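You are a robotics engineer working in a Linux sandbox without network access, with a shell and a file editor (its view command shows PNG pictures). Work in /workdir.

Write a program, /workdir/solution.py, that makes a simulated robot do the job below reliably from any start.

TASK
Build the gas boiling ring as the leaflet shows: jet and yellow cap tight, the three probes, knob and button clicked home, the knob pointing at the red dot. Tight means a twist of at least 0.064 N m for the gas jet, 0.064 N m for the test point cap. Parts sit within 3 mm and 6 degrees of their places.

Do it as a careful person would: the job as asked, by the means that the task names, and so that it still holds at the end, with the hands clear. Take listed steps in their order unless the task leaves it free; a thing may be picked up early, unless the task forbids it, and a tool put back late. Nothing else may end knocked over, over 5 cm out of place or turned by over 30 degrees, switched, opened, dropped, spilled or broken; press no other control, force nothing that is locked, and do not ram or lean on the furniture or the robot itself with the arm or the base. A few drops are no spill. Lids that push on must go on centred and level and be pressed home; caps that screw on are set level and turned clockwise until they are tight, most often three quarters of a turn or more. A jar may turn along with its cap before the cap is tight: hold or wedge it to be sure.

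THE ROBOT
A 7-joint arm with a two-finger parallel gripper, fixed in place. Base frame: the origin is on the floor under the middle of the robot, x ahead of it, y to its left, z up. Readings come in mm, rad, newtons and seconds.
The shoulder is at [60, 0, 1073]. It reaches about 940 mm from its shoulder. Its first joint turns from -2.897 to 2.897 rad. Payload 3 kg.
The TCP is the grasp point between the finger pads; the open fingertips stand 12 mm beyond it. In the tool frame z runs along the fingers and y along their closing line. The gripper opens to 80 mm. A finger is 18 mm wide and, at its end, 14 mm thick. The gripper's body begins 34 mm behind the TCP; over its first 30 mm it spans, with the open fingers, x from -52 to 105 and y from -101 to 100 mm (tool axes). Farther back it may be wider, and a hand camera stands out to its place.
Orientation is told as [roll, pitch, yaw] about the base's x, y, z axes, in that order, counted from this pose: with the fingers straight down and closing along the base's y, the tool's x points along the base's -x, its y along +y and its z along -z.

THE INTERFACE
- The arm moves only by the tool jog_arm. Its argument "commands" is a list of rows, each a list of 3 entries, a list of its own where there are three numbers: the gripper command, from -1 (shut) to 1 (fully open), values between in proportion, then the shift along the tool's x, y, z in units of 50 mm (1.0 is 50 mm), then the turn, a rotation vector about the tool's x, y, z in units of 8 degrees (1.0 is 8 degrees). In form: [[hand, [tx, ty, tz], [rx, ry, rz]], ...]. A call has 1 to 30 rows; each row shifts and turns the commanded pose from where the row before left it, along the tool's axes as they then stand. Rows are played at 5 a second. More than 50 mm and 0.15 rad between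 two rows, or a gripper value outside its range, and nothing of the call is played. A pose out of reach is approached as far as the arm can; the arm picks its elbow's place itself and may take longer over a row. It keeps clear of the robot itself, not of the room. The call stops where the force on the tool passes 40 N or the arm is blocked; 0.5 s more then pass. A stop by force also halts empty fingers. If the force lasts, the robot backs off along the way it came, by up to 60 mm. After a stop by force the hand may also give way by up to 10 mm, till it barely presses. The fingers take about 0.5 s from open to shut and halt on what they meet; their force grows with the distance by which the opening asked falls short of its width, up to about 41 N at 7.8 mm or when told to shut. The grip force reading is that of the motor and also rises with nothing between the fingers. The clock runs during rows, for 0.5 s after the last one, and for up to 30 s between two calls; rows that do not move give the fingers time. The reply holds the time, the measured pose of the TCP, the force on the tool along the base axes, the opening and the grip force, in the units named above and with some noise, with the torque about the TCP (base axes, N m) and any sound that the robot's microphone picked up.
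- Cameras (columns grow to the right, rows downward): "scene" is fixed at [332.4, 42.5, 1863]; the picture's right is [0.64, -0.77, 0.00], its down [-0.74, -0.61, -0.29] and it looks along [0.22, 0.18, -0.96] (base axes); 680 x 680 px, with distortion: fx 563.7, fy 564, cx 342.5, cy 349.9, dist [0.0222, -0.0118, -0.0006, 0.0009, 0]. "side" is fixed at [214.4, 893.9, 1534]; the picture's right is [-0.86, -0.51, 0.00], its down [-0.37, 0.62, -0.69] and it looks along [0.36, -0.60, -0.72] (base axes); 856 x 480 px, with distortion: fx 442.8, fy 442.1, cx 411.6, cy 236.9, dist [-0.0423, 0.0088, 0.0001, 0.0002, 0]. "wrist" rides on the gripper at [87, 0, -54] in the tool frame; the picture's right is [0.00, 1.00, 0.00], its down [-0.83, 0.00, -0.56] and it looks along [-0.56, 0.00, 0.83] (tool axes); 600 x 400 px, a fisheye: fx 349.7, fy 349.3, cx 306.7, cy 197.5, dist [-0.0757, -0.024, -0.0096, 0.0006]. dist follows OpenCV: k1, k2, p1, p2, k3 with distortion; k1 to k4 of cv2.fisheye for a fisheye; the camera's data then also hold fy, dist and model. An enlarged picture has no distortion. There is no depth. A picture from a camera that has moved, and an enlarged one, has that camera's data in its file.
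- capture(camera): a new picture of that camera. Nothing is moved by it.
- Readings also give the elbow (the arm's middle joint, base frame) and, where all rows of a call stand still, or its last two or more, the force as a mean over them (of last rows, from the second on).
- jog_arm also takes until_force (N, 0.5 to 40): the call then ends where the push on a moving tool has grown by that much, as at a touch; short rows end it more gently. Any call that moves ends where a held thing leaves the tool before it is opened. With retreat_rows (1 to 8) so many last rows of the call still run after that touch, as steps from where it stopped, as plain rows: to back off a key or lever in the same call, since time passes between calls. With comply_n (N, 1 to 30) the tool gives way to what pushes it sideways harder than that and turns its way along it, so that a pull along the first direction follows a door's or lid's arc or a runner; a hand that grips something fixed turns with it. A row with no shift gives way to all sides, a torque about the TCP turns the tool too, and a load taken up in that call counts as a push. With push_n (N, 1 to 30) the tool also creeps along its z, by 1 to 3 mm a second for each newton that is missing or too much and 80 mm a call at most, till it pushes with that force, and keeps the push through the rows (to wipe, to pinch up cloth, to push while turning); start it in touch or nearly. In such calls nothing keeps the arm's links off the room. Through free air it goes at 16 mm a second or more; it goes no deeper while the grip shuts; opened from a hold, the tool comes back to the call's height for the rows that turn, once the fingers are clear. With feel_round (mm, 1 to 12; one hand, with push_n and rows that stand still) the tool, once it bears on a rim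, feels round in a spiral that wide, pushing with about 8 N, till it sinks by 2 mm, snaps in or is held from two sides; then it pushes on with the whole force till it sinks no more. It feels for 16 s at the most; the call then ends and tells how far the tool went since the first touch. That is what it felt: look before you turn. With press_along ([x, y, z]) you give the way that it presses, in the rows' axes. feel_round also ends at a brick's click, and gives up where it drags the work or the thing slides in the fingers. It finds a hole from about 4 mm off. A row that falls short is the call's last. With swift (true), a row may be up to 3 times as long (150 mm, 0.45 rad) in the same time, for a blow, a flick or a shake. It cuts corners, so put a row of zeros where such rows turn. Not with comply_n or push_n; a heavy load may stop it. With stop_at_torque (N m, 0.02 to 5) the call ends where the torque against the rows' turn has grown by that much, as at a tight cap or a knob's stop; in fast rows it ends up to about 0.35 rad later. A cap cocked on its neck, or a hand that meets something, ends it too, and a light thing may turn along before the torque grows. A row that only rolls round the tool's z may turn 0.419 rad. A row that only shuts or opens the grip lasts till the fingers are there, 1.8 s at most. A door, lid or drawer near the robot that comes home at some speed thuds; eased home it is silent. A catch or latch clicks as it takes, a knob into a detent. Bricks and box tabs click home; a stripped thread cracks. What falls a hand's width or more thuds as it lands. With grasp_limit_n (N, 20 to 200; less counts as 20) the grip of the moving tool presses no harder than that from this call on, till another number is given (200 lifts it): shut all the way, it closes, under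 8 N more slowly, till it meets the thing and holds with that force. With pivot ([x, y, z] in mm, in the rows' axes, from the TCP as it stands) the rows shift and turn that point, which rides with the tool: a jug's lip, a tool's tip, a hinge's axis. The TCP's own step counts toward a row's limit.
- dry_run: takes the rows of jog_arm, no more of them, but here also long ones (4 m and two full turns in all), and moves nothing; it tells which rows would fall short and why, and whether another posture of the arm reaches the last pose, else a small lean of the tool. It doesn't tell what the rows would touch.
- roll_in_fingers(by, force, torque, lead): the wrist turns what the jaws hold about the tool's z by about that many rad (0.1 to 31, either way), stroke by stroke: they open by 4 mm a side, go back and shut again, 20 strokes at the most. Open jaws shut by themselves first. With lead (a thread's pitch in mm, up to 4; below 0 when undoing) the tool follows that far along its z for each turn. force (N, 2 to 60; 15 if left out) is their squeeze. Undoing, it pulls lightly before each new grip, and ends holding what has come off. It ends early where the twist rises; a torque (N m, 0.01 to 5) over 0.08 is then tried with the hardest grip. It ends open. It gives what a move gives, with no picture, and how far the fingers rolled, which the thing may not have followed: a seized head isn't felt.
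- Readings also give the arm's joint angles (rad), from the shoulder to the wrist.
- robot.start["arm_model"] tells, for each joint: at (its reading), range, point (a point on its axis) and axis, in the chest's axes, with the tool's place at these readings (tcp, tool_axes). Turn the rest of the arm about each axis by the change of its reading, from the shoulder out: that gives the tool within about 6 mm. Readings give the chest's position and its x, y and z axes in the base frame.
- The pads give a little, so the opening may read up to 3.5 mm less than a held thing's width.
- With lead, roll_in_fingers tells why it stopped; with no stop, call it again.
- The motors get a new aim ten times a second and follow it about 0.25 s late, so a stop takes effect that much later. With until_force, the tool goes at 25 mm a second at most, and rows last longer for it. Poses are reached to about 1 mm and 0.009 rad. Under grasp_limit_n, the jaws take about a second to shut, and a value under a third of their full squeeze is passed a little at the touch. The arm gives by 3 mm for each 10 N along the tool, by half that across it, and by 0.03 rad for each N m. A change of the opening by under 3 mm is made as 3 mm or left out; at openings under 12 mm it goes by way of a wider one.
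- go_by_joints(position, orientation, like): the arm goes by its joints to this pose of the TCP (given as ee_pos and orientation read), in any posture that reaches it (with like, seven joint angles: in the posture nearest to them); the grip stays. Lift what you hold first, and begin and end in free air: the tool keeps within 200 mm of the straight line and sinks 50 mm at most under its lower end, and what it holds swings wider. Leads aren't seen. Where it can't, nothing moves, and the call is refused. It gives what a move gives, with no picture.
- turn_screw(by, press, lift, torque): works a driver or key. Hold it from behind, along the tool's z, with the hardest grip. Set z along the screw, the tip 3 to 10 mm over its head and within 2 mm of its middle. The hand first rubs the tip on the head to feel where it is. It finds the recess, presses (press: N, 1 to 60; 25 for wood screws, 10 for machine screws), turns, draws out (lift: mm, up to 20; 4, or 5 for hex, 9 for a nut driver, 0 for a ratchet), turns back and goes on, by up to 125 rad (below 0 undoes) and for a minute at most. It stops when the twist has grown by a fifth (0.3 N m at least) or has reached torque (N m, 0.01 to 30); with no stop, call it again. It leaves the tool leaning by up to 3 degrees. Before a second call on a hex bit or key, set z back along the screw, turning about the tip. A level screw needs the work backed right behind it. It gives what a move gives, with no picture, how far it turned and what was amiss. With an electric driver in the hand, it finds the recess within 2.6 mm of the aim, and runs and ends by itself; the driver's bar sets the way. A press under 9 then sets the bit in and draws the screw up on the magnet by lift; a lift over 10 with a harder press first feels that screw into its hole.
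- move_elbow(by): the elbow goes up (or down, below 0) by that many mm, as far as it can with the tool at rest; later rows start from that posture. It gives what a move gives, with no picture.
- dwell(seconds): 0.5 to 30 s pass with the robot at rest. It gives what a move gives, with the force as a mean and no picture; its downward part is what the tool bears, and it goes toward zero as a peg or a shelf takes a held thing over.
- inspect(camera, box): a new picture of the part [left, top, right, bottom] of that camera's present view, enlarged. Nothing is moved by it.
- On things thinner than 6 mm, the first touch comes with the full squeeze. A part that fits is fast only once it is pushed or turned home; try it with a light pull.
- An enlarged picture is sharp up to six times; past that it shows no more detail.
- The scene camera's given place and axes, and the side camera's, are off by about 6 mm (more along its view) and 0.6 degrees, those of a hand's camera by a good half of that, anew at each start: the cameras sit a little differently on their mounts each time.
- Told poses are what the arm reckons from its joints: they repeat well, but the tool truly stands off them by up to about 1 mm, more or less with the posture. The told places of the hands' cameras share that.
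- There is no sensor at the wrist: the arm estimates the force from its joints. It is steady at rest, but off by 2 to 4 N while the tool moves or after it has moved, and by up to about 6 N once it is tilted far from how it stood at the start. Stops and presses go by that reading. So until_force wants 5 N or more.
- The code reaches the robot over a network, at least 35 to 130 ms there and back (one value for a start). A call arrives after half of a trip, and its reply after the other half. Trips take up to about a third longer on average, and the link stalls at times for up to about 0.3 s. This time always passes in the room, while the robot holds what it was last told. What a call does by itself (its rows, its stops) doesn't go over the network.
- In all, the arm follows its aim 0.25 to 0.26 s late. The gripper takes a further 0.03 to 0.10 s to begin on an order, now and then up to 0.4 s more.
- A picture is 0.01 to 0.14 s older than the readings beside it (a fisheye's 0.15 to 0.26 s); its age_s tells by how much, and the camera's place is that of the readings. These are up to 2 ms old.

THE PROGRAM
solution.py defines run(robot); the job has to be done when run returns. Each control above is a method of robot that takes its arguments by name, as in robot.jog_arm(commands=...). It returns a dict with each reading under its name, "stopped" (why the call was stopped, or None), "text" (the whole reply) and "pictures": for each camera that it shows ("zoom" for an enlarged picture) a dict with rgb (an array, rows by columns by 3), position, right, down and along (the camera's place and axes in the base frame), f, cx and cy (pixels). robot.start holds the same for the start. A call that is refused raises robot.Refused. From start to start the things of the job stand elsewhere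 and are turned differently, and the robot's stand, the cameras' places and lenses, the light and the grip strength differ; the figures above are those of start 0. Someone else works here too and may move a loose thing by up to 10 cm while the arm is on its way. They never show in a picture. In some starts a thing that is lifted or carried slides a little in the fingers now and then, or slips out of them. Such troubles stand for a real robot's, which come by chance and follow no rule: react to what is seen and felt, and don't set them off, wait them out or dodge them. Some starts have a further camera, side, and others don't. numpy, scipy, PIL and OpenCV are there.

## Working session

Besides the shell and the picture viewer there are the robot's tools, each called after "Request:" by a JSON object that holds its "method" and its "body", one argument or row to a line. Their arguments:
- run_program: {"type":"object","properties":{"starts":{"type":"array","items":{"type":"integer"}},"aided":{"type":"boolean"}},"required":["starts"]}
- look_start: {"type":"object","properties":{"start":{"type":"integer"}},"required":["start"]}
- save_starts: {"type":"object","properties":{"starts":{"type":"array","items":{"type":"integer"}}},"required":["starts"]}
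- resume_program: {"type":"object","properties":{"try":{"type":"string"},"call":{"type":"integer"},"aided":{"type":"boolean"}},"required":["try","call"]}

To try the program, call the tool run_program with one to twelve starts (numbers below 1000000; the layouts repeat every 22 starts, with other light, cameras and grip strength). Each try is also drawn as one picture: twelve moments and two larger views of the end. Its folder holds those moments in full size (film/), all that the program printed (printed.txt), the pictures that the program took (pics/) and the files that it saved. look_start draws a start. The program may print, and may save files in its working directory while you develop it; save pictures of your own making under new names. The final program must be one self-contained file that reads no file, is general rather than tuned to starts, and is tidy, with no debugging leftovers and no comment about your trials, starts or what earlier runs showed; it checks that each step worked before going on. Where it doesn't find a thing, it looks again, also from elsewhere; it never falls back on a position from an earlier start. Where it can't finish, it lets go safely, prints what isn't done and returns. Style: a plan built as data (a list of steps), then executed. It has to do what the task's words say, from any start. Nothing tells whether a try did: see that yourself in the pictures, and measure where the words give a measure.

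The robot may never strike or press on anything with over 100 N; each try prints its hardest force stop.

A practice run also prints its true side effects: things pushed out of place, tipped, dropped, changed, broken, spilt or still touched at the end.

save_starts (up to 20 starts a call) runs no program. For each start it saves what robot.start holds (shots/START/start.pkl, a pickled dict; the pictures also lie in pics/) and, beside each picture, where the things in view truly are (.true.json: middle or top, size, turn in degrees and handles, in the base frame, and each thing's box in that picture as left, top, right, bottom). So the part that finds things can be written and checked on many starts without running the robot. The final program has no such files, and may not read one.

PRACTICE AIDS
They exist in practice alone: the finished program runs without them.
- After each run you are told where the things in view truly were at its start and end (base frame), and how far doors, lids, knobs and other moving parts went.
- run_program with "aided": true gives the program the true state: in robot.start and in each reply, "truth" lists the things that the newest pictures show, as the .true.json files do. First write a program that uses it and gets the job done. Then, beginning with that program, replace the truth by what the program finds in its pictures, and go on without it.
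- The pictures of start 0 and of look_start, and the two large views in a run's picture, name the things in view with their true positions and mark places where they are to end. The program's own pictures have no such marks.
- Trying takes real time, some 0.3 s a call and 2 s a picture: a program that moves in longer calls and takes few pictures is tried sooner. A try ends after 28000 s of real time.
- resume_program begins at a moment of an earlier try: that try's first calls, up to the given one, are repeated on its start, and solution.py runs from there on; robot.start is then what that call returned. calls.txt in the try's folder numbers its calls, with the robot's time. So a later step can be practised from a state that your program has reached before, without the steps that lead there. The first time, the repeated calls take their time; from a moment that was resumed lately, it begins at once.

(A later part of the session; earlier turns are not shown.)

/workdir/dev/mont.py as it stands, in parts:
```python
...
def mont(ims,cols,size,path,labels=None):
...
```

```bash
cd /workdir; cat dev/lib.py dev/x0.py dev/mont.py dev/showlog.py; cat dev/fitparts.py; ls shots/0 shots/0/pics; ls runs
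```

```text
import glob,pickle,sys,os,json,time
sys.path.insert(0,'/workdir/dev')
from mont import mont
for _f in sorted(glob.glob('/workdir/src/*.py')):
    exec(compile(open(_f).read(),_f,'exec'))
np.set_printoptions(precision=2,suppress=True,linewidth=170)
def draw(view,mesh,T,count=700,im=None,screens=(),col=None):
    im=view.rgb.copy() if im is None else im
    t=Trace(view,mesh,T,0.5,count,screens)
    if not len(t.points): return im
    m,w=t.match(apply(inverse(view.camera)@T,t.points),max(0.25,1/t.scale))
    for p,ww in zip(t.pixels,w):
        cv2.circle(im,(int(p[0]*8),int(p[1]*8)),8,col or ((0,255,0) if ww>0.15 else (255,0,255)),-1,cv2.LINE_AA,3)
    return im
import numpy as np, cv2, pickle
from scipy.spatial.transform import Rotation as Rot
R0=np.diag([-1.,1,-1])
def Rof(o): return Rot.from_euler('xyz',o).as_matrix()@R0
def oof(R): return Rot.from_matrix(R@R0).as_euler('xyz')
def Rz(a): return Rot.from_rotvec([0,0,a]).as_matrix()
def tool(yaw,pitch=0,roll=0): return Rof([roll,pitch,yaw])
class A:
    def __init__(s,robot):
        s.r=robot; s.last=robot.start; s.g=1; s.n=0
        w=robot.start['pictures']['wrist']; s.w=w
        s.tc=s.R.T@(w['position']-s.p); s.Rc=s.R.T@np.array([w['right'],w['down'],w['along']]).T
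        s.log=[]
    @property
    def p(s): return np.array(s.last['ee_pos'])
    @property
    def R(s): return Rof(s.last['orientation'])
    def call(s,name,**k):
        r=getattr(s.r,name)(**k); s.n+=1
        if 'ee_pos' in r: s.last=r
        return r
    def rows(s,p,R,step=40,ang=0.13,p0=None,Ra=None):
        p0=s.p if p0 is None else p0; Ra=s.R if Ra is None else Ra
        rv=Rot.from_matrix(Ra.T@R).as_rotvec(); d=np.array(p,float)-p0
        n=max(1,int(np.ceil(max(np.linalg.norm(d)/step,np.linalg.norm(rv)/ang))))
        out=[]
        for i in range(n):
            Ri=Ra@Rot.from_rotvec(rv*i/n).as_matrix()
            out.append([s.g,list(Ri.T@d/n/50),list(rv/n/np.radians(8))])
        return out
    def move(s,p,R=None,step=40,**k):
        R=s.R if R is None else R
        rows=s.rows(p,R,step)
        for i in range(0,len(rows),30): r=s.call('jog_arm',commands=rows[i:i+30],**k)
        if r['stopped'] and 'until_force' not in k: print('STOP',r['stopped'])
        return r
    def grip(s,w,**k):
        s.g=w/40-1; return s.call('jog_arm',commands=[[s.g,[0,0,0],[0,0,0]]]*3,**k)
    def px(s,X):
        c=(s.R@s.Rc).T@(np.array(X,float)-s.p-s.R@s.tc); w=s.w
        uv,_=cv2.fisheye.projectPoints(c.reshape(1,1,3),np.zeros(3),np.zeros(3),np.array([[w['f'],0,w['cx']],[0,w['fy'],w['cy']],[0,0,1]]),w['dist'])
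        return uv.ravel(),np.linalg.norm(c)
    def zoom(s,X,rad,name=''):
        uv,d=s.px(X); h=max(rad/d*350,30)
        b=[max(0,uv[0]-h),max(0,uv[1]-h),min(600,uv[0]+h),min(400,uv[1]+h)]
        r=s.call('inspect',camera='wrist',box=[int(round(x)) for x in b])
        s.log.append(dict(name=name,n=s.n,p=s.p,R=s.R,q=s.last['joint angles'],pic=r['pictures']['zoom']))
        return r['pictures']['zoom']
    def look(s,X,yaw,dist,pitch=0):
        R=tool(yaw,pitch); c=np.array(X,float)-R@s.Rc[:,2]*dist
        return s.move(c-R@s.tc,R)
    def dump(s): pickle.dump(s.log,open('log.pkl','wb'))
    def show(s,t=''):
        r=s.last; print(t,r['clock'],r['ee_pos'],r['orientation'],'F',r['force'],r.get('mean force'),'T',r['torque'],'w',r['grip_width'],r['finger_force'],r['stopped'])
    def fine(s,p,R=None,n=3,v=False):
        R=s.R if R is None else R
        for i in range(n):
            rows=s.rows(p,R)
            for k in range(0,len(rows),28): s.call('jog_arm',commands=rows[k:k+28]+[[s.g,[0,0,0],[0,0,0]]]*2)
            e=s.p-p; er=Rot.from_matrix(s.R@R.T).as_rotvec()
            if v: print('  err',e.round(2),(er*1000).round(0))
            if np.linalg.norm(e)<0.2 and np.linalg.norm(er)<0.003: break
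    def say(s,t=''):
        skip=('joint','elbow','chest','orientation','truth')
        print(t,'|',' ; '.join(l for l in s.last['text'].split('\n') if not l.startswith(skip)))
    def still(s,n=1): return [[s.g,[0,0,0],[0,0,0]]]*n
    def up(s,z): s.move([s.p[0],s.p[1],z])
import cv2,numpy as np
def mont(ims,cols,size,path,labels=None):
    out=[]
    for i,im in enumerate(ims):
        s=size/max(im.shape[:2]); t=cv2.resize(im,None,fx=s,fy=s,interpolation=cv2.INTER_AREA if s<1 else cv2.INTER_CUBIC)
        if t.ndim==2: t=np.dstack([t]*3)
        c=np.zeros((size,size,3),np.uint8); c[:t.shape[0],:t.shape[1]]=t[:size,:size,::-1]
        if labels is not None: cv2.putText(c,str(labels[i]),(4,16),0,0.5,(0,255,255),1,cv2.LINE_AA)
        out.append(c)
    while len(out)%cols: out.append(np.zeros_like(out[0]))
    cv2.imwrite(path,np.vstack([np.hstack(out[i:i+cols]) for i in range(0,len(out),cols)]))
import sys;sys.path.insert(0,'dev')
from lib import *
L=pickle.load(open(sys.argv[1]+'/log.pkl','rb'))
if len(sys.argv)>2: L=eval('L'+sys.argv[2])
mont([l['pic']['rgb'][::-1,::-1] for l in L],min(len(L),6),320,'v/a.png',[f"{i} {l['name']}" for i,l in enumerate(L)])
from pfit import *
L=pickle.load(open('runs/005_start3/log.pkl','rb'))[20:]+pickle.load(open('runs/008_start3/log.pkl','rb'))
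_,M,_=pickle.load(open('dev/base3.pkl','rb'))
def views(n,skip=()): return [View(l['pic'],M) for i,l in enumerate([l for l in L if l['name']==n]) if i not in skip]
d=np.radians
def holder(g): return lathe([(g.hi,0),(g.ho,0),(g.ho,g.hh),(g.hi,g.hh)],24)
H=dict(hi=6.3,ho=8.3,hh=10)
jobs={
'gas jet':(lambda g:[lathe([(0,g.d),(g.ri,g.d),(g.ri,g.c),(g.ri+g.c,0),(g.r,0),(g.r,g.h1),(g.rt,g.h),(0,g.h)],6)],dict(r=8.5,h1=15.5,h=20,rt=4,ri=4.6,c=0.8,d=10),None),
'yellow':(lambda g:[peg(g.r,0,g.h,g.b,24)],dict(r=9,h=16,b=1.5),pose((397.8,-165.8,748))),
'igniter':(lambda g:[holder(g),lathe([(0,g.z0),(g.r,g.z0),(g.r,g.z1),(g.r2,g.z2),(g.r3,g.z2),(g.r3,g.h),(0,g.h)],16)],dict(H,z0=11,r=6,z1=37,r2=3.8,z2=40,r3=1.2,h=53),pose((524,-67,748))),
'thermocouple':(lambda g:[holder(g),lathe([(0,g.z0),(g.r,g.z0),(g.r,g.z1),(g.r2,g.z2),(g.r3,g.z2),(g.r3,g.z3),(g.r4,g.h),(0,g.h)],16)],dict(H,z0=11,r=6,z1=37,r2=3.8,z2=40,r3=3,z3=50,r4=1.2,h=56),pose((525,-122,748))),
'pilot burner':(lambda g:[holder(g),lathe([(0,g.z0),(g.r,g.z0),(g.r,g.z1),(g.r2,g.z2),(g.r3,g.z3),(g.r3,g.h),(0,g.h)],16)],dict(H,z0=11,r=6,z1=37,r2=3.8,z2=40,r3=5.8,z3=46,h=50),pose((523,-12,748))),
'gas knob':(lambda g:[peg(g.r,0,g.h1,g.b,32),block((-g.w,g.w),(-g.l,g.l),(g.h1,g.h)),block((-g.pw,g.pw),(g.p0,g.p1),(g.h-1,g.h+.2))],dict(r=20,h1=14,b=1.5,w=6,l=19,h=28,pw=2,p0=5,p1=18),pose((379,-56,748),(0,0,d(-171)))),
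'spark button':(lambda g:[peg(g.r,0,g.h,g.b,32)],dict(r=9,h=16,b=2),pose((482,-117,748))),
'knob bezel':(lambda g:[lathe([(g.ri,0),(g.r,0),(g.r,g.h-g.b),(g.r-g.b,g.h),(g.ri,g.h)])],dict(r=28,h=8,b=2,ri=12.6),pose((443,-13,748))),
'pan rest':(lambda g:[block((-g.a,g.a),(-g.a,g.a),(0,g.h)),prism([(-g.l,g.z1),(-g.a,g.z0),(-g.a,g.h2),(-g.l2,g.h3),(-g.l,g.z2)],-g.w,g.w,spin(X,np.pi/2))],dict(a=7,h=80,l=74,z1=68,z0=58,h2=80,l2=70,h3=80,z2=77,w=6),pose((625,-186,787),(0,0,d(1)))@spin(Y,d(-2))@pose((33.5,0,-40))),
'burner cap':(lambda g:[lathe([(0,0),(g.rs,0),(g.rs,g.z0),(g.r,g.z0),(g.r,g.z1),(g.r2,g.z2),(0,g.h)])],dict(rs=15,z0=6,r=29,z1=13,r2=18,z2=15.5,h=16),None),
'flame ring':(lambda g:[lathe([(g.ri,0),(g.rs-g.c2,0),(g.rs,g.c2),(g.rs,g.z0),(g.r,g.z0),(g.r,g.h),(g.ri+g.c,g.h),(g.ri,g.h-g.c)])],dict(ri=15.5,rs=22,c2=1,z0=7,r=29,h=19,c=1.2),pose((394,525,748))),
'burner body':(lambda g:[lathe([(g.ri,0),(g.rs,0),(g.rs,g.za),(g.rb,g.z0),(g.r,g.z0),(g.r,g.h),(g.rr+g.c,g.h),(g.rr,g.h-g.c),(g.rr,g.zr),(g.ri,g.zr)])],dict(ri=15.6,rs=21,za=26,rb=23,z0=33,r=29,h=44,rr=22.5,c=1.2,zr=37),pose((467,709,740))),
'spill ring':(lambda g:[lathe([(g.ri,0),(g.r,0),(g.r,g.h),(g.r2,g.h),(g.r2,g.zf),(g.r3,g.zf),(g.r3,g.hi),(g.ri,g.hi)],48)],dict(ri=60.7,r=86.5,h=18,r2=81.5,zf=4,r3=64,hi=7),pose((613,466,748))),
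}
def best_start(fn,P,V,cands):
    mesh=Mesh(*fn(G(P))); out=[]
    for T in cands:
        for reach in (4,2,1):
            tr=[Trace(w,mesh,T,reach,200) for w in V]
            x=adjust(tr,lambda x:[apply(inverse(t.view.camera)@T@pose(x[:3],x[3:]),t.points) for t in tr],np.zeros(6),[3,3,3,.1,.1,.1],reach); T=T@pose(x[:3],x[3:])
        out.append((np.mean([t.match(apply(inverse(t.view.camera)@T@inverse(pose(x[:3],x[3:]))@pose(x[:3],x[3:]),t.points),.5)[1].mean() for t in tr]),T))
    return max(out,key=lambda o:o[0])[1]
ims=[]
for n in sys.argv[1:] or jobs:
    fn,P,T0=jobs[n]; V=views(n,{'pan rest':(0,1),'burner cap':(1,)}.get(n,())); free=(3,3,.3,.01,.01,.001)
    if n=='gas jet': T0=best_start(fn,P,V,[pose((525,-287,747.4),(0,0,a))@spin(Y,np.pi/2)@spin(Z,np.pi/6)@pose((0,0,-10)) for a in np.arange(12)*np.pi/6]); free=(3,3,3,.05,.05,.05)
    if n=='burner cap': T0=best_start(fn,P,V,[pose((378,359,752),level(a)*d(18))@pose((0,0,-8)) for a in np.arange(8)*np.pi/4]); free=(3,3,3,.05,.05,.001)
    if n in('gas knob','pan rest'): free=(3,3,.3,.02,.02,.05)
    print(n,end=' '); i,T=pfit(fn,P,V,T0,free); ims+=[x[::-1,::-1] for x in (i[1],i[-2] if n!='pan rest' else i[0])]
mont(ims,7,280,'v/a.png')
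shots/0:
pics
start.pkl

shots/0/pics:
000_scene.json
000_scene.png
000_scene.true.json
000_side.json
000_side.png
000_side.true.json
000_wrist.json
000_wrist.png
000_wrist.true.json
003_start0
004_start0
005_start3
006_start3
007_start3
008_start3
009_start3
010_start3
011_start3
012_start3
```

```bash
cd /workdir; python -c "
import sys;sys.path.insert(0,'dev')
from lib import *
ims=[pickle.load(open(f'shots/{i}/start.pkl','rb'))['pictures']['scene']['rgb'] for i in range(12)]
mont(ims,4,480,'v/a.png',list(range(12)))
ims=[pickle.load(open(f'shots/{i}/start.pkl','rb'))['pictures']['scene']['rgb'] for i in range(12,22)]
mont(ims,4,480,'v/b.png',list(range(12,22)))
s=pickle.load(open('shots/0/start.pkl','rb'))
print({k:(v if k not in('pictures','text') else '') for k,v in s.items()})
print({k:v for k,v in s['pictures']['scene'].items() if k!='rgb'})
print({k:v for k,v in s['pictures']['wrist'].items() if k!='rgb'})
"; cat shots/0/pics/000_scene.true.json | head -c 2500
```

```text
{'stopped': None, 'text': '', 'clock': 0.0, 'ee_pos': [378.9, -194.7, 1051.5], 'orientation': [0.0, 0.0, 0.0], 'force': [0.0, 0.0, 0.0], 'torque': [0.0, 0.0, 0.0], 'grip_width': 79.9, 'finger_force': 0.1, 'joint angles': [-0.375, -0.525, -0.166, 2.637, -0.098, 1.026, -0.468], 'elbow': [-27.0, 20.0, 1386.9], 'chest position': [0.0, 0.1, 1073.0], 'chest axes': [[1.0, -0.0004, 0.0], [0.0004, 1.0, 0.0], [0.0, 0.0, 1.0]], 'pictures': '', 'arm_model': {'at': [-0.37437, -0.52604, -0.16563, 2.63719, -0.09704, 1.0259, -0.4674], 'range': [[-2.86234, 2.86234], [-1.72788, 1.72788], [-2.86234, 2.86234], [0.10472, 3.03687], [-2.86234, 2.86234], [-0.57596, 3.12414], [-3.64774, 2.07694]], 'point': [[60.0, 0.0, 0.0], [60.0, 0.0, 0.0], [-87.7, 58.0, 273.3], [-27.2, 19.6, 314.1], [300.4, -154.7, 185.5], [300.4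, -154.7, 185.5], [379.0, -194.5, 78.6]], 'axis': [[0.0, 0.0, 1.0], [0.3657, 0.9307, 0.0], [-0.4674, 0.1836, 0.8648], [0.4934, 0.8659, 0.0828], [0.7636, -0.3857, -0.5178], [0.4507, 0.8927, -0.0001], [0.0006, -0.0004, -1.0]], 'slides': [False, False, False, False, False, False, False], 'tcp': [379.1, -194.5, -21.4], 'tool_axes': [[-1.0, 0.0001, -0.0006], [0.0001, 1.0, -0.0004], [0.0006, -0.0004, -1.0]]}}
{'position': array([ 332.4,   42.5, 1863. ]), 'right': array([ 0.64, -0.77,  0.  ]), 'down': array([-0.74, -0.61, -0.29]), 'along': array([ 0.22,  0.18, -0.96]), 'f': 563.7, 'cx': 342.5, 'cy': 349.9, 'fy': 564.0, 'dist': array([ 0.02, -0.01, -0.  ,  0.  ,  0.  ]), 'model': 'radial', 'age_s': 0.059}
{'position': array([ 291.5, -194.5, 1105.4]), 'right': array([ 0.,  1., -0.]), 'down': array([ 0.83, -0.  ,  0.56]), 'along': array([ 0.56, -0.  , -0.83]), 'f': 349.7, 'cx': 306.7, 'cy': 197.5, 'fy': 349.3, 'dist': array([-0.08, -0.02, -0.01,  0.  ]), 'model': 'fisheye', 'age_s': 0.172}
{"time_s": 0.0, "things": [{"name": "gas boiling ring", "centre": [679.0, 238.0, 788.0], "size": [240.0, 310.0, 96.0], "yaw": -96.0, "tilt": 0, "foot_top_z": [740.0, 836.0], "box": [281, 236, 467, 417]}, {"name": "spill ring", "centre": [700.0, 573.0, 757.0], "size": [173.0, 173.0, 18.0], "yaw": -87.0, "tilt": 0, "foot_top_z": [748.0, 766.0], "box": [223, 189, 303, 264]}, {"name": "burner body", "centre": [473.0, 680.0, 767.0], "size": [58.0, 55.0, 44.0], "yaw": -10.0, "tilt": 15, "foot_top_z": [737.0, 796.0], "box": [136, 251, 169, 280]}, {"name": "flame ring", "centre": [546.0, 584.0, 757.0], "size": [58.0, 55.0, 19.0], "yaw": -156.0, "tilt": 0, "foot_top_z": [748.0, 767.0], "box": [197, 258, 225, 285]}, {"name": "burner cap", "centre": [505.0, 466.0, 756.0], "size": [58.0, 58.0, 16.0], "yaw":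 43.0, "tilt": 0, "foot_top_z": [748.0, 764.0], "box": [224, 306, 253, 333]}, {"name": "pan rest", "centre": [749.0, 45.0, 787.0], "size": [81.0, 14.0, 80.0], "yaw": 2.0, "tilt": 2, "foot_top_z": [745.0, 828.0], "box": [464, 331, 494, 367]}, {"name": "pan rest", "centre": [751.0, -15.0, 787.0], "size": [81.0, 14.0, 80.0], "yaw": 2.0, "tilt": 2, "foot_top_z": [745.0, 828.0], "box": [490, 349, 521, 387]}, {"name": "pan rest", "centre": [753.0, -75.0, 787.0], "size": [81.0, 14.0, 80.0], "yaw": 2.0, "tilt": 2, "foot_top_z": [745.0, 828.0], "box": [517, 368, 547, 406]}, {"name": "pan rest", "centre": [754.0, -135.0, 787.0], "size": [81.0, 14.0, 80.0], "yaw": 2.0, "tilt": 2, "foot_top_z": [745.0, 828.0], "box": [543, 387, 575, 426]}, {"name": "knob bezel", "centre": [587.0, -238.0, 744.0], "size": [56.0, 53.0, 8.0], "yaw": -38.0, "tilt": 0, "foot_top_z": [740.0, 748.0], "box": [525, 500, 556, 530]}, {"name": "gas jet", "centre": [687.0, -148.0, 755.0], "size": [17.0, 15.0, 20.0], "yaw": 91.0, "tilt": 90, "foot_top_z": [748.0, 763.0], "box": [527, 438, 538, 449]}, {"name": "igniter", "centre": [653.0, -18.0, 774.0], "size": [12.0, 12.0, 53.0], "yaw": -88.0, "tilt": 0, "foot_top_z": [748.0, 801.0], "box": [466, 407, 475, 416]}, {"name": "thermocouple", "centre": [654.0, -73.0, 776.0], "size": [12.0, 12.0, 56.0], "yaw": -88.0, "tilt": 0, "foot_top_z": [748.0, 804.0], "box": [489, 425, 499, 434]}, {"name": "pilot burner", "centre": [651.0, 37.0, 773.0], "size": [12.0, 12.0, 50.0], "yaw": -88.0, "tilt": 0, "foot_top_z": [748.0, 798.0], "box": [443, 389, 452, 399]}, {"name": "gas knob", "centre": [509.0, -43.0, 762.0], "size": [40.0, 40.0, 28.0], "yaw": 125.0, "tilt": 0, "foot_
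```

View /workdir/v/a.png

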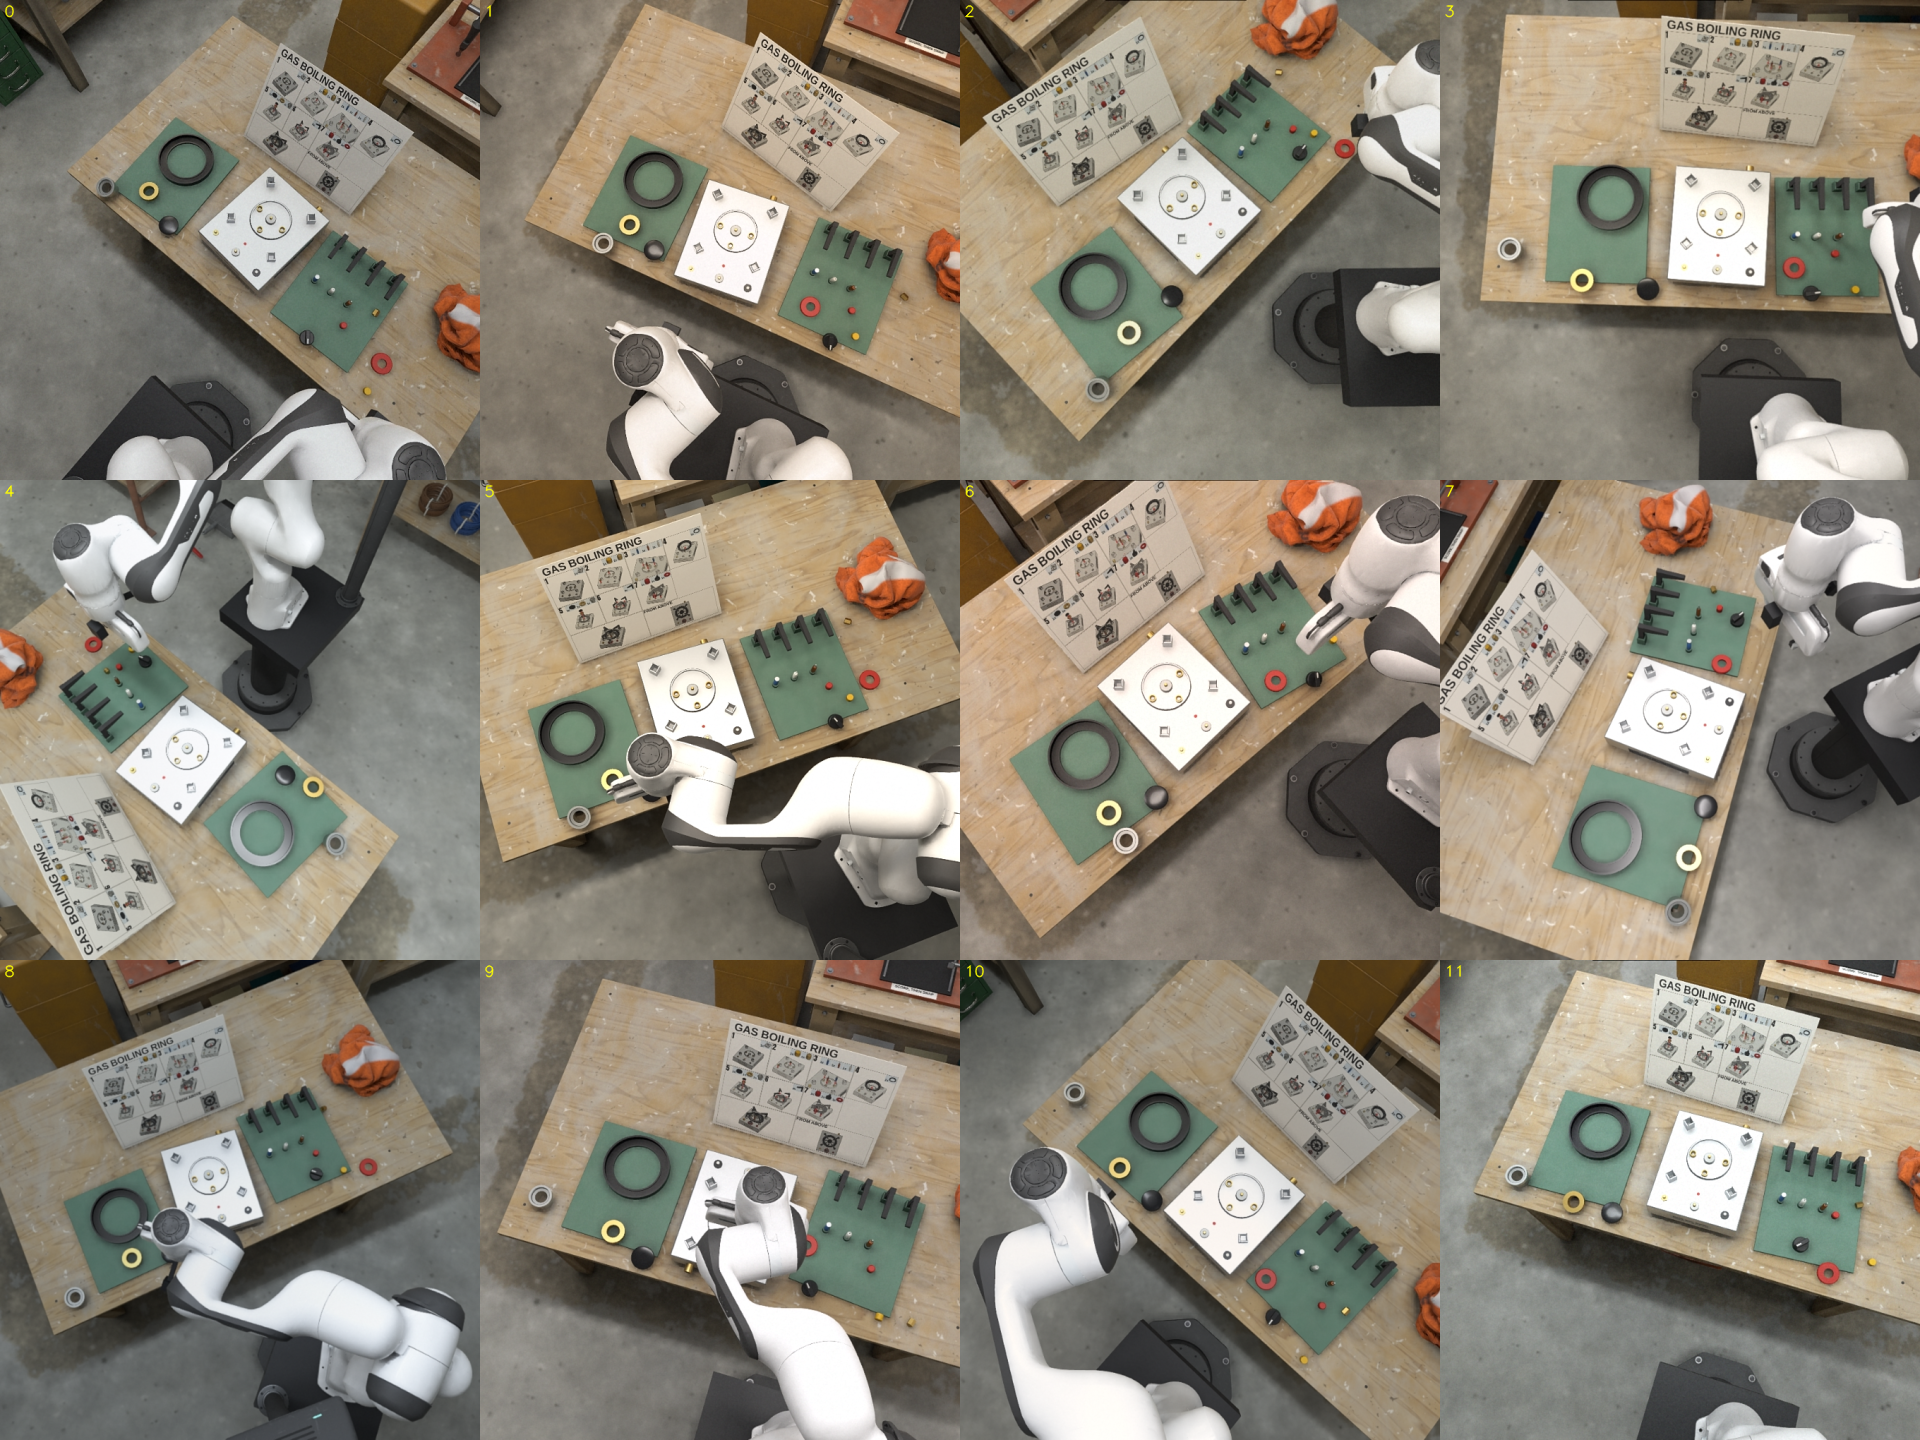

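View /workdir/v/b.png

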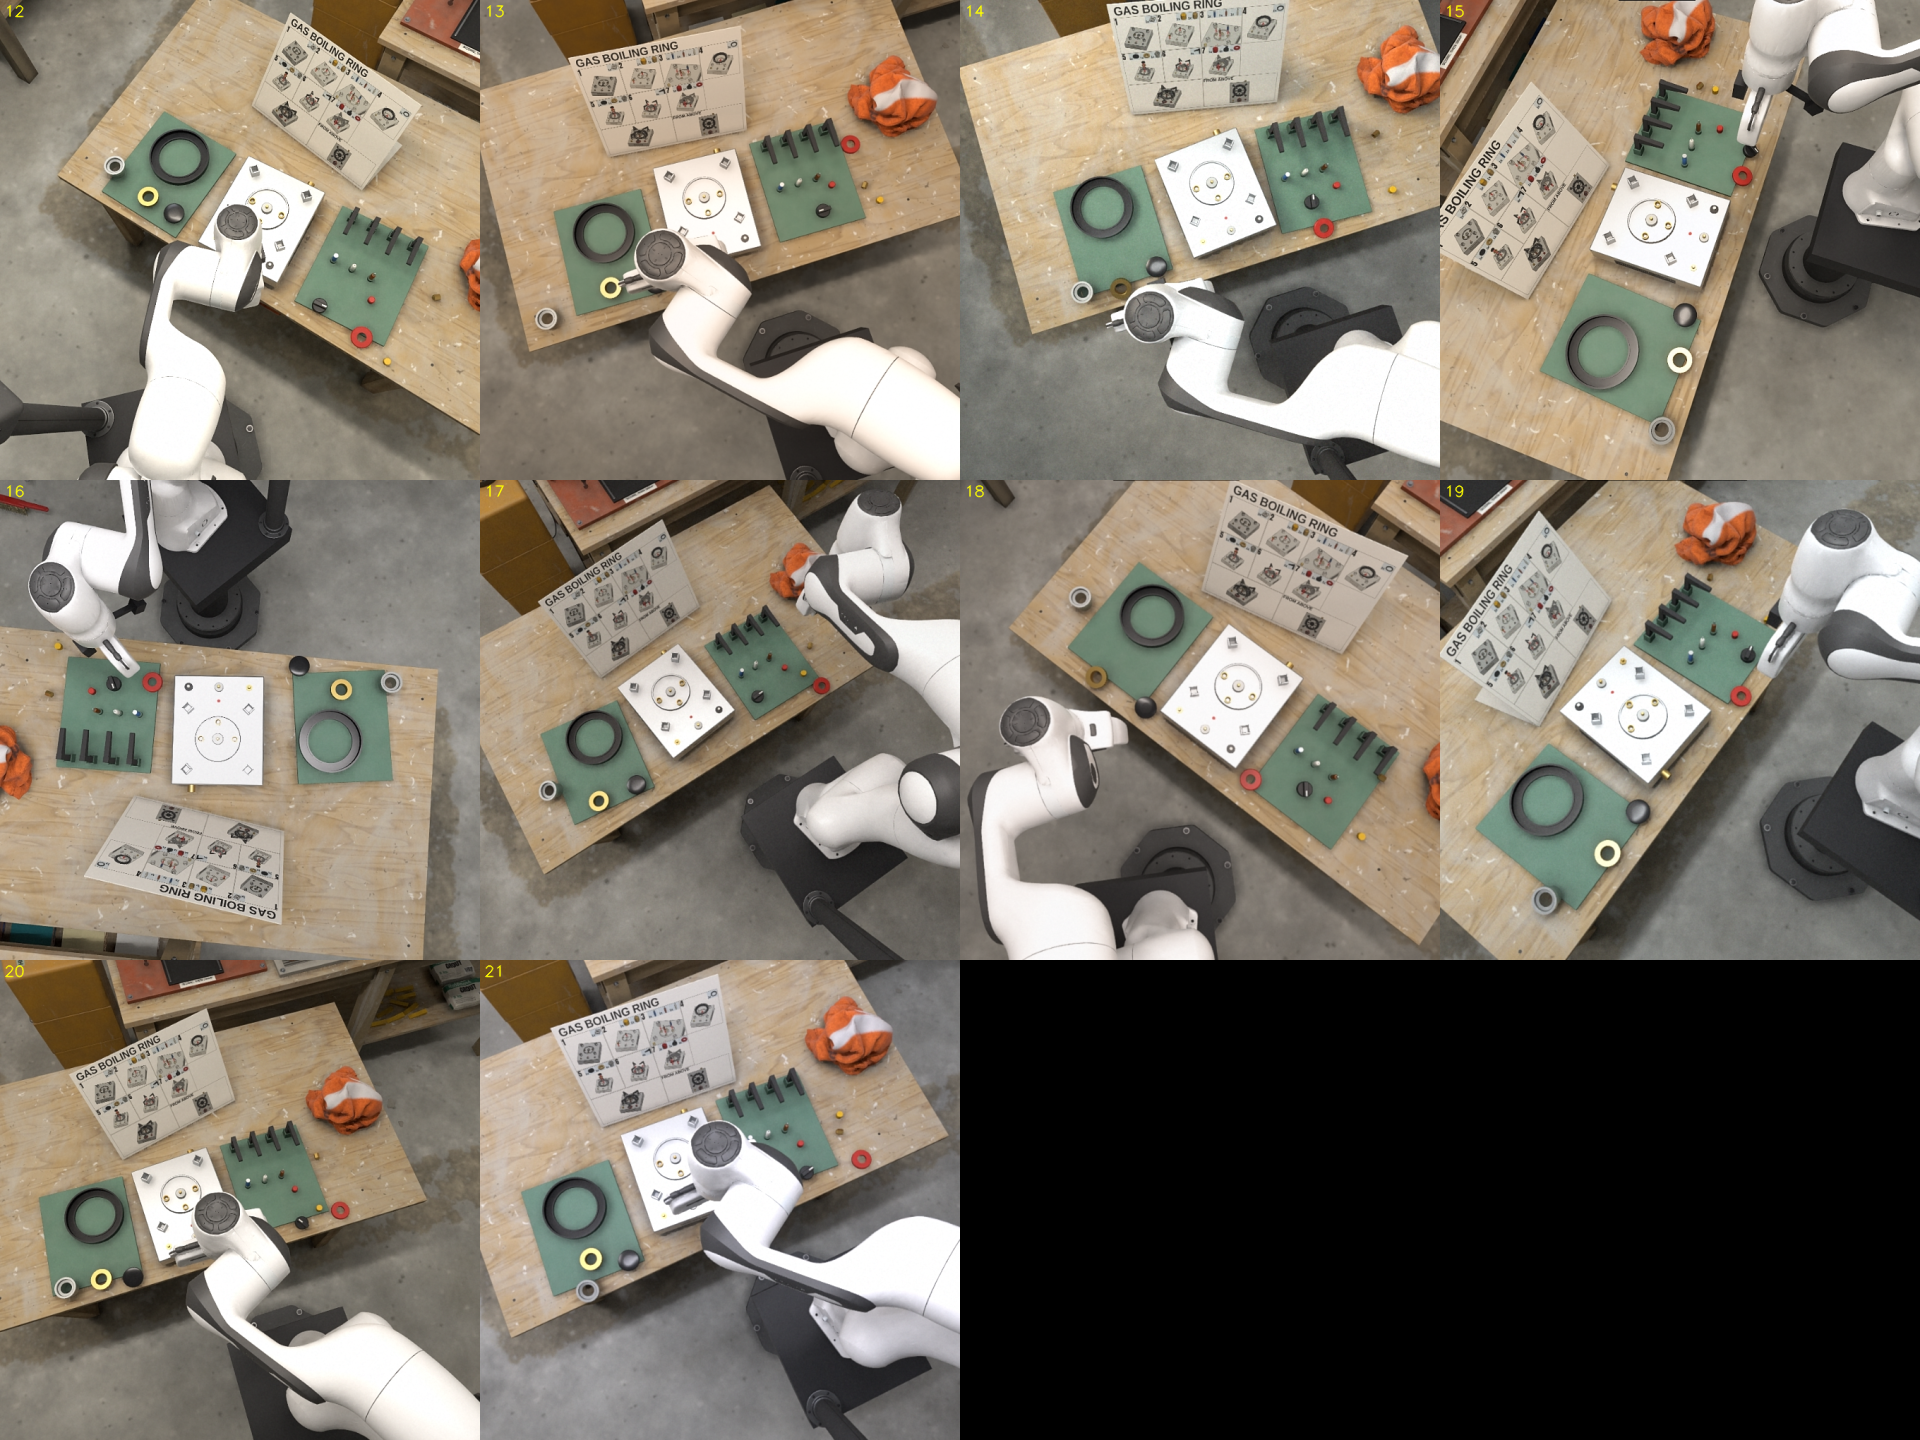

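```bash
cd /workdir; cat dev/pfit.py; python -c "
import sys;sys.path.insert(0,'dev')
from lib import *
for i in range(22):
    s=pickle.load(open(f'shots/{i}/start.pkl','rb'))
    t=json.load(open(f'shots/{i}/pics/000_scene.true.json'))['things']
    b=[x for x in t if x['name']=='gas boiling ring']
    print(i,s['chest position'],s['ee_pos'],s['orientation'],list(s['pictures']),b and (b[0]['centre'],b[0]['yaw'],round(np.hypot(b[0]['centre'][0]-60,b[0]['centre'][1]))), set(x['name'] for x in t)-{'gas boiling ring','spill ring','burner body','flame ring','burner cap','pan rest','knob bezel','gas jet','igniter','thermocouple','pilot burner','gas knob','spark button'})
L=pickle.load(open('runs/011_start3/log.pkl','rb'))
print([(i,l['name']) for i,l in enumerate(L)])
mont([l['pic']['rgb'] for l in L],4,480,'v/a.png',[f'{i}' for i,l in enumerate(L)])
"
```

```text
from lib import *
class G(dict):
    __getattr__=dict.__getitem__
def pfit(fn,P0,V,T0,free=(3,3,3,.05,.05,.001),sched=((3,0),(2,0),(2,1),(1.5,1),(1,1),(1,1),(.7,1),(.5,1),(.5,1),(.4,1)),jit=0.3,screens=None,count=600,fixed=()):
    keys=[k for k in P0 if k not in fixed]; p=G(P0); mesh=Mesh(*fn(p)); v=np.zeros(6+3*len(V))
    Ti=lambda x,i:pose(x[6+3*i:9+3*i])@T0@pose(x[:3],x[3:6])
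    for reach,dims in sched:
        tr=[Trace(w,mesh,Ti(v,i),reach,count,screens[i] if screens else ()) for i,w in enumerate(V)]
        n=len(v)
        def seen(x):
            if dims: mesh.corners=np.vstack([c for c,_ in fn(G(P0,**dict(zip(keys,x[n:]))))])
            return [apply(inverse(t.view.camera)@Ti(x,i),mesh.along(t.edges,t.share)[0]) for i,t in enumerate(tr)]
        x=np.r_[v,[p[k] for k in keys] if dims else []]
        x=adjust(tr,seen,x,list(free)+[jit*0.3]*(3*len(V))+([0.7]*len(keys) if dims else []),reach,np.r_[np.zeros(n),x[n:]])
        v=x[:n]
        if dims: p=G(P0,**dict(zip(keys,x[n:]))); mesh=Mesh(*fn(p))
    T=T0@pose(v[:3],v[3:6])
    print({k:round(float(x),2) for k,x in p.items()},'\n    at',T[:3,3],'axis',T[:3,2])
    return [draw(w,mesh,Ti(v,i),350,screens=screens[i] if screens else ()) for i,w in enumerate(V)],T
0 [0.0, 0.1, 1073.0] [378.9, -194.7, 1051.5] [0.0, 0.0, 0.0] ['scene', 'wrist', 'side'] ([679.0, 238.0, 788.0], -96.0, 663) set()
1 [0.0, -0.1, 1073.0] [203.6, 325.0, 1039.6] [0.0, 0.002, -0.001] ['scene', 'wrist', 'side'] ([526.0, 307.0, 788.0], -85.0, 558) set()
2 [-0.1, -0.0, 1072.9] [175.6, -358.7, 1031.5] [0.0, 0.0, 0.0] ['scene', 'wrist', 'side'] ([565.0, -299.0, 788.0], -135.0, 587) set()
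3 [0.1, -0.0, 1073.2] [500.2, -157.2, 1057.3] [0.0, 0.0, 0.0] ['scene', 'wrist', 'side'] ([548.0, 182.0, 788.0], -93.0, 521) set()
4 [-0.2, 0.2, 1072.9] [524.9, -101.3, 1051.3] [0.0, 0.0, 0.0] ['scene', 'wrist', 'side'] ([611.0, 148.0, 788.0], 94.0, 571) set()
5 [-0.1, 0.0, 1073.1] [330.9, 425.4, 1083.5] [0.0, 0.0, -0.002] ['scene', 'wrist', 'side'] ([567.0, 293.0, 788.0], -93.0, 586) set()
6 [0.1, -0.1, 1073.1] [402.4, 82.0, 1108.0] [0.0, 0.0, 0.0] ['scene', 'wrist', 'side'] ([578.0, 348.0, 788.0], -86.0, 624) set()
7 [0.0, 0.1, 1072.9] [338.7, -228.2, 1049.5] [0.0, 0.0, 0.0] ['scene', 'wrist', 'side'] ([587.0, -243.0, 788.0], -139.0, 580) set()
8 [-0.2, 0.0, 1073.1] [119.1, 503.0, 1091.7] [0.0, 0.0, 0.002] ['scene', 'wrist', 'side'] ([365.0, 560.0, 788.0], -52.0, 638) set()
9 [-0.0, -0.2, 1073.2] [439.4, 205.0, 1031.1] [-0.002, 0.0, 0.0] ['scene', 'wrist', 'side'] ([520.0, 267.0, 788.0], 89.0, 532) set()
10 [-0.0, 0.2, 1073.1] [297.5, 383.2, 1111.9] [0.0, 0.0, 0.0] ['scene', 'wrist', 'side'] ([560.0, 230.0, 788.0], -92.0, 550) set()
11 [0.1, -0.0, 1073.1] [431.5, -302.5, 1098.0] [0.0, 0.0, 0.0] ['scene', 'wrist', 'side'] ([669.0, 240.0, 788.0], -90.0, 655) set()
12 [0.1, -0.0, 1073.0] [261.3, 395.7, 1047.2] [0.002, -0.002, 0.0] ['scene', 'wrist', 'side'] ([370.0, 589.0, 788.0], -41.0, 666) set()
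13 [-0.0, -0.0, 1073.1] [432.9, 303.2, 1086.0] [0.002, 0.0, 0.0] ['scene', 'wrist', 'side'] ([625.0, 201.0, 788.0], -93.0, 600) set()
14 [-0.0, 0.2, 1073.1] [357.6, 430.7, 1052.8] [0.0, 0.0, 0.002] ['scene', 'wrist', 'side'] ([610.0, 244.0, 788.0], -86.0, 602) set()
15 [0.0, 0.1, 1073.2] [394.1, 114.1, 1101.4] [0.0, 0.002, 0.0] ['scene', 'wrist', 'side'] ([555.0, 290.0, 788.0], -90.0, 574) set()
16 [0.1, -0.1, 1073.0] [404.1, 268.8, 1014.1] [0.0, 0.0, 0.0] ['scene', 'wrist', 'side'] ([347.0, 549.0, 788.0], -40.0, 619) set()
17 [0.1, 0.1, 1073.0] [472.1, -216.1, 1114.3] [0.0, 0.0, 0.0] ['scene', 'wrist', 'side'] ([577.0, 197.0, 788.0], -84.0, 553) set()
18 [-0.1, -0.1, 1073.0] [488.5, 81.7, 1026.6] [0.0, 0.0, 0.0] ['scene', 'wrist', 'side'] ([598.0, -258.0, 788.0], -135.0, 597) set()
19 [0.2, -0.0, 1072.9] [401.9, 43.1, 1116.3] [-0.002, 0.0, 0.001] ['scene', 'wrist', 'side'] ([641.0, 227.0, 788.0], 87.0, 624) set()
20 [-0.0, 0.3, 1072.9] [356.4, 153.9, 1063.6] [0.0, 0.0, 0.0] ['scene', 'wrist', 'side'] ([587.0, 222.0, 788.0], -87.0, 572) set()
21 [-0.0, 0.1, 1073.1] [392.9, 204.1, 1074.8] [-0.002, 0.002, 0.0] ['scene', 'wrist', 'side'] ([566.0, 250.0, 788.0], -94.0, 564) set()
[(0, 'base'), (1, 'base'), (2, 'leaf'), (3, 'leaf'), (4, 'hand'), (5, 'hand'), (6, 'hand'), (7, 'hand'), (8, 'hand'), (9, 'hand'), (10, 'hand')]
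```

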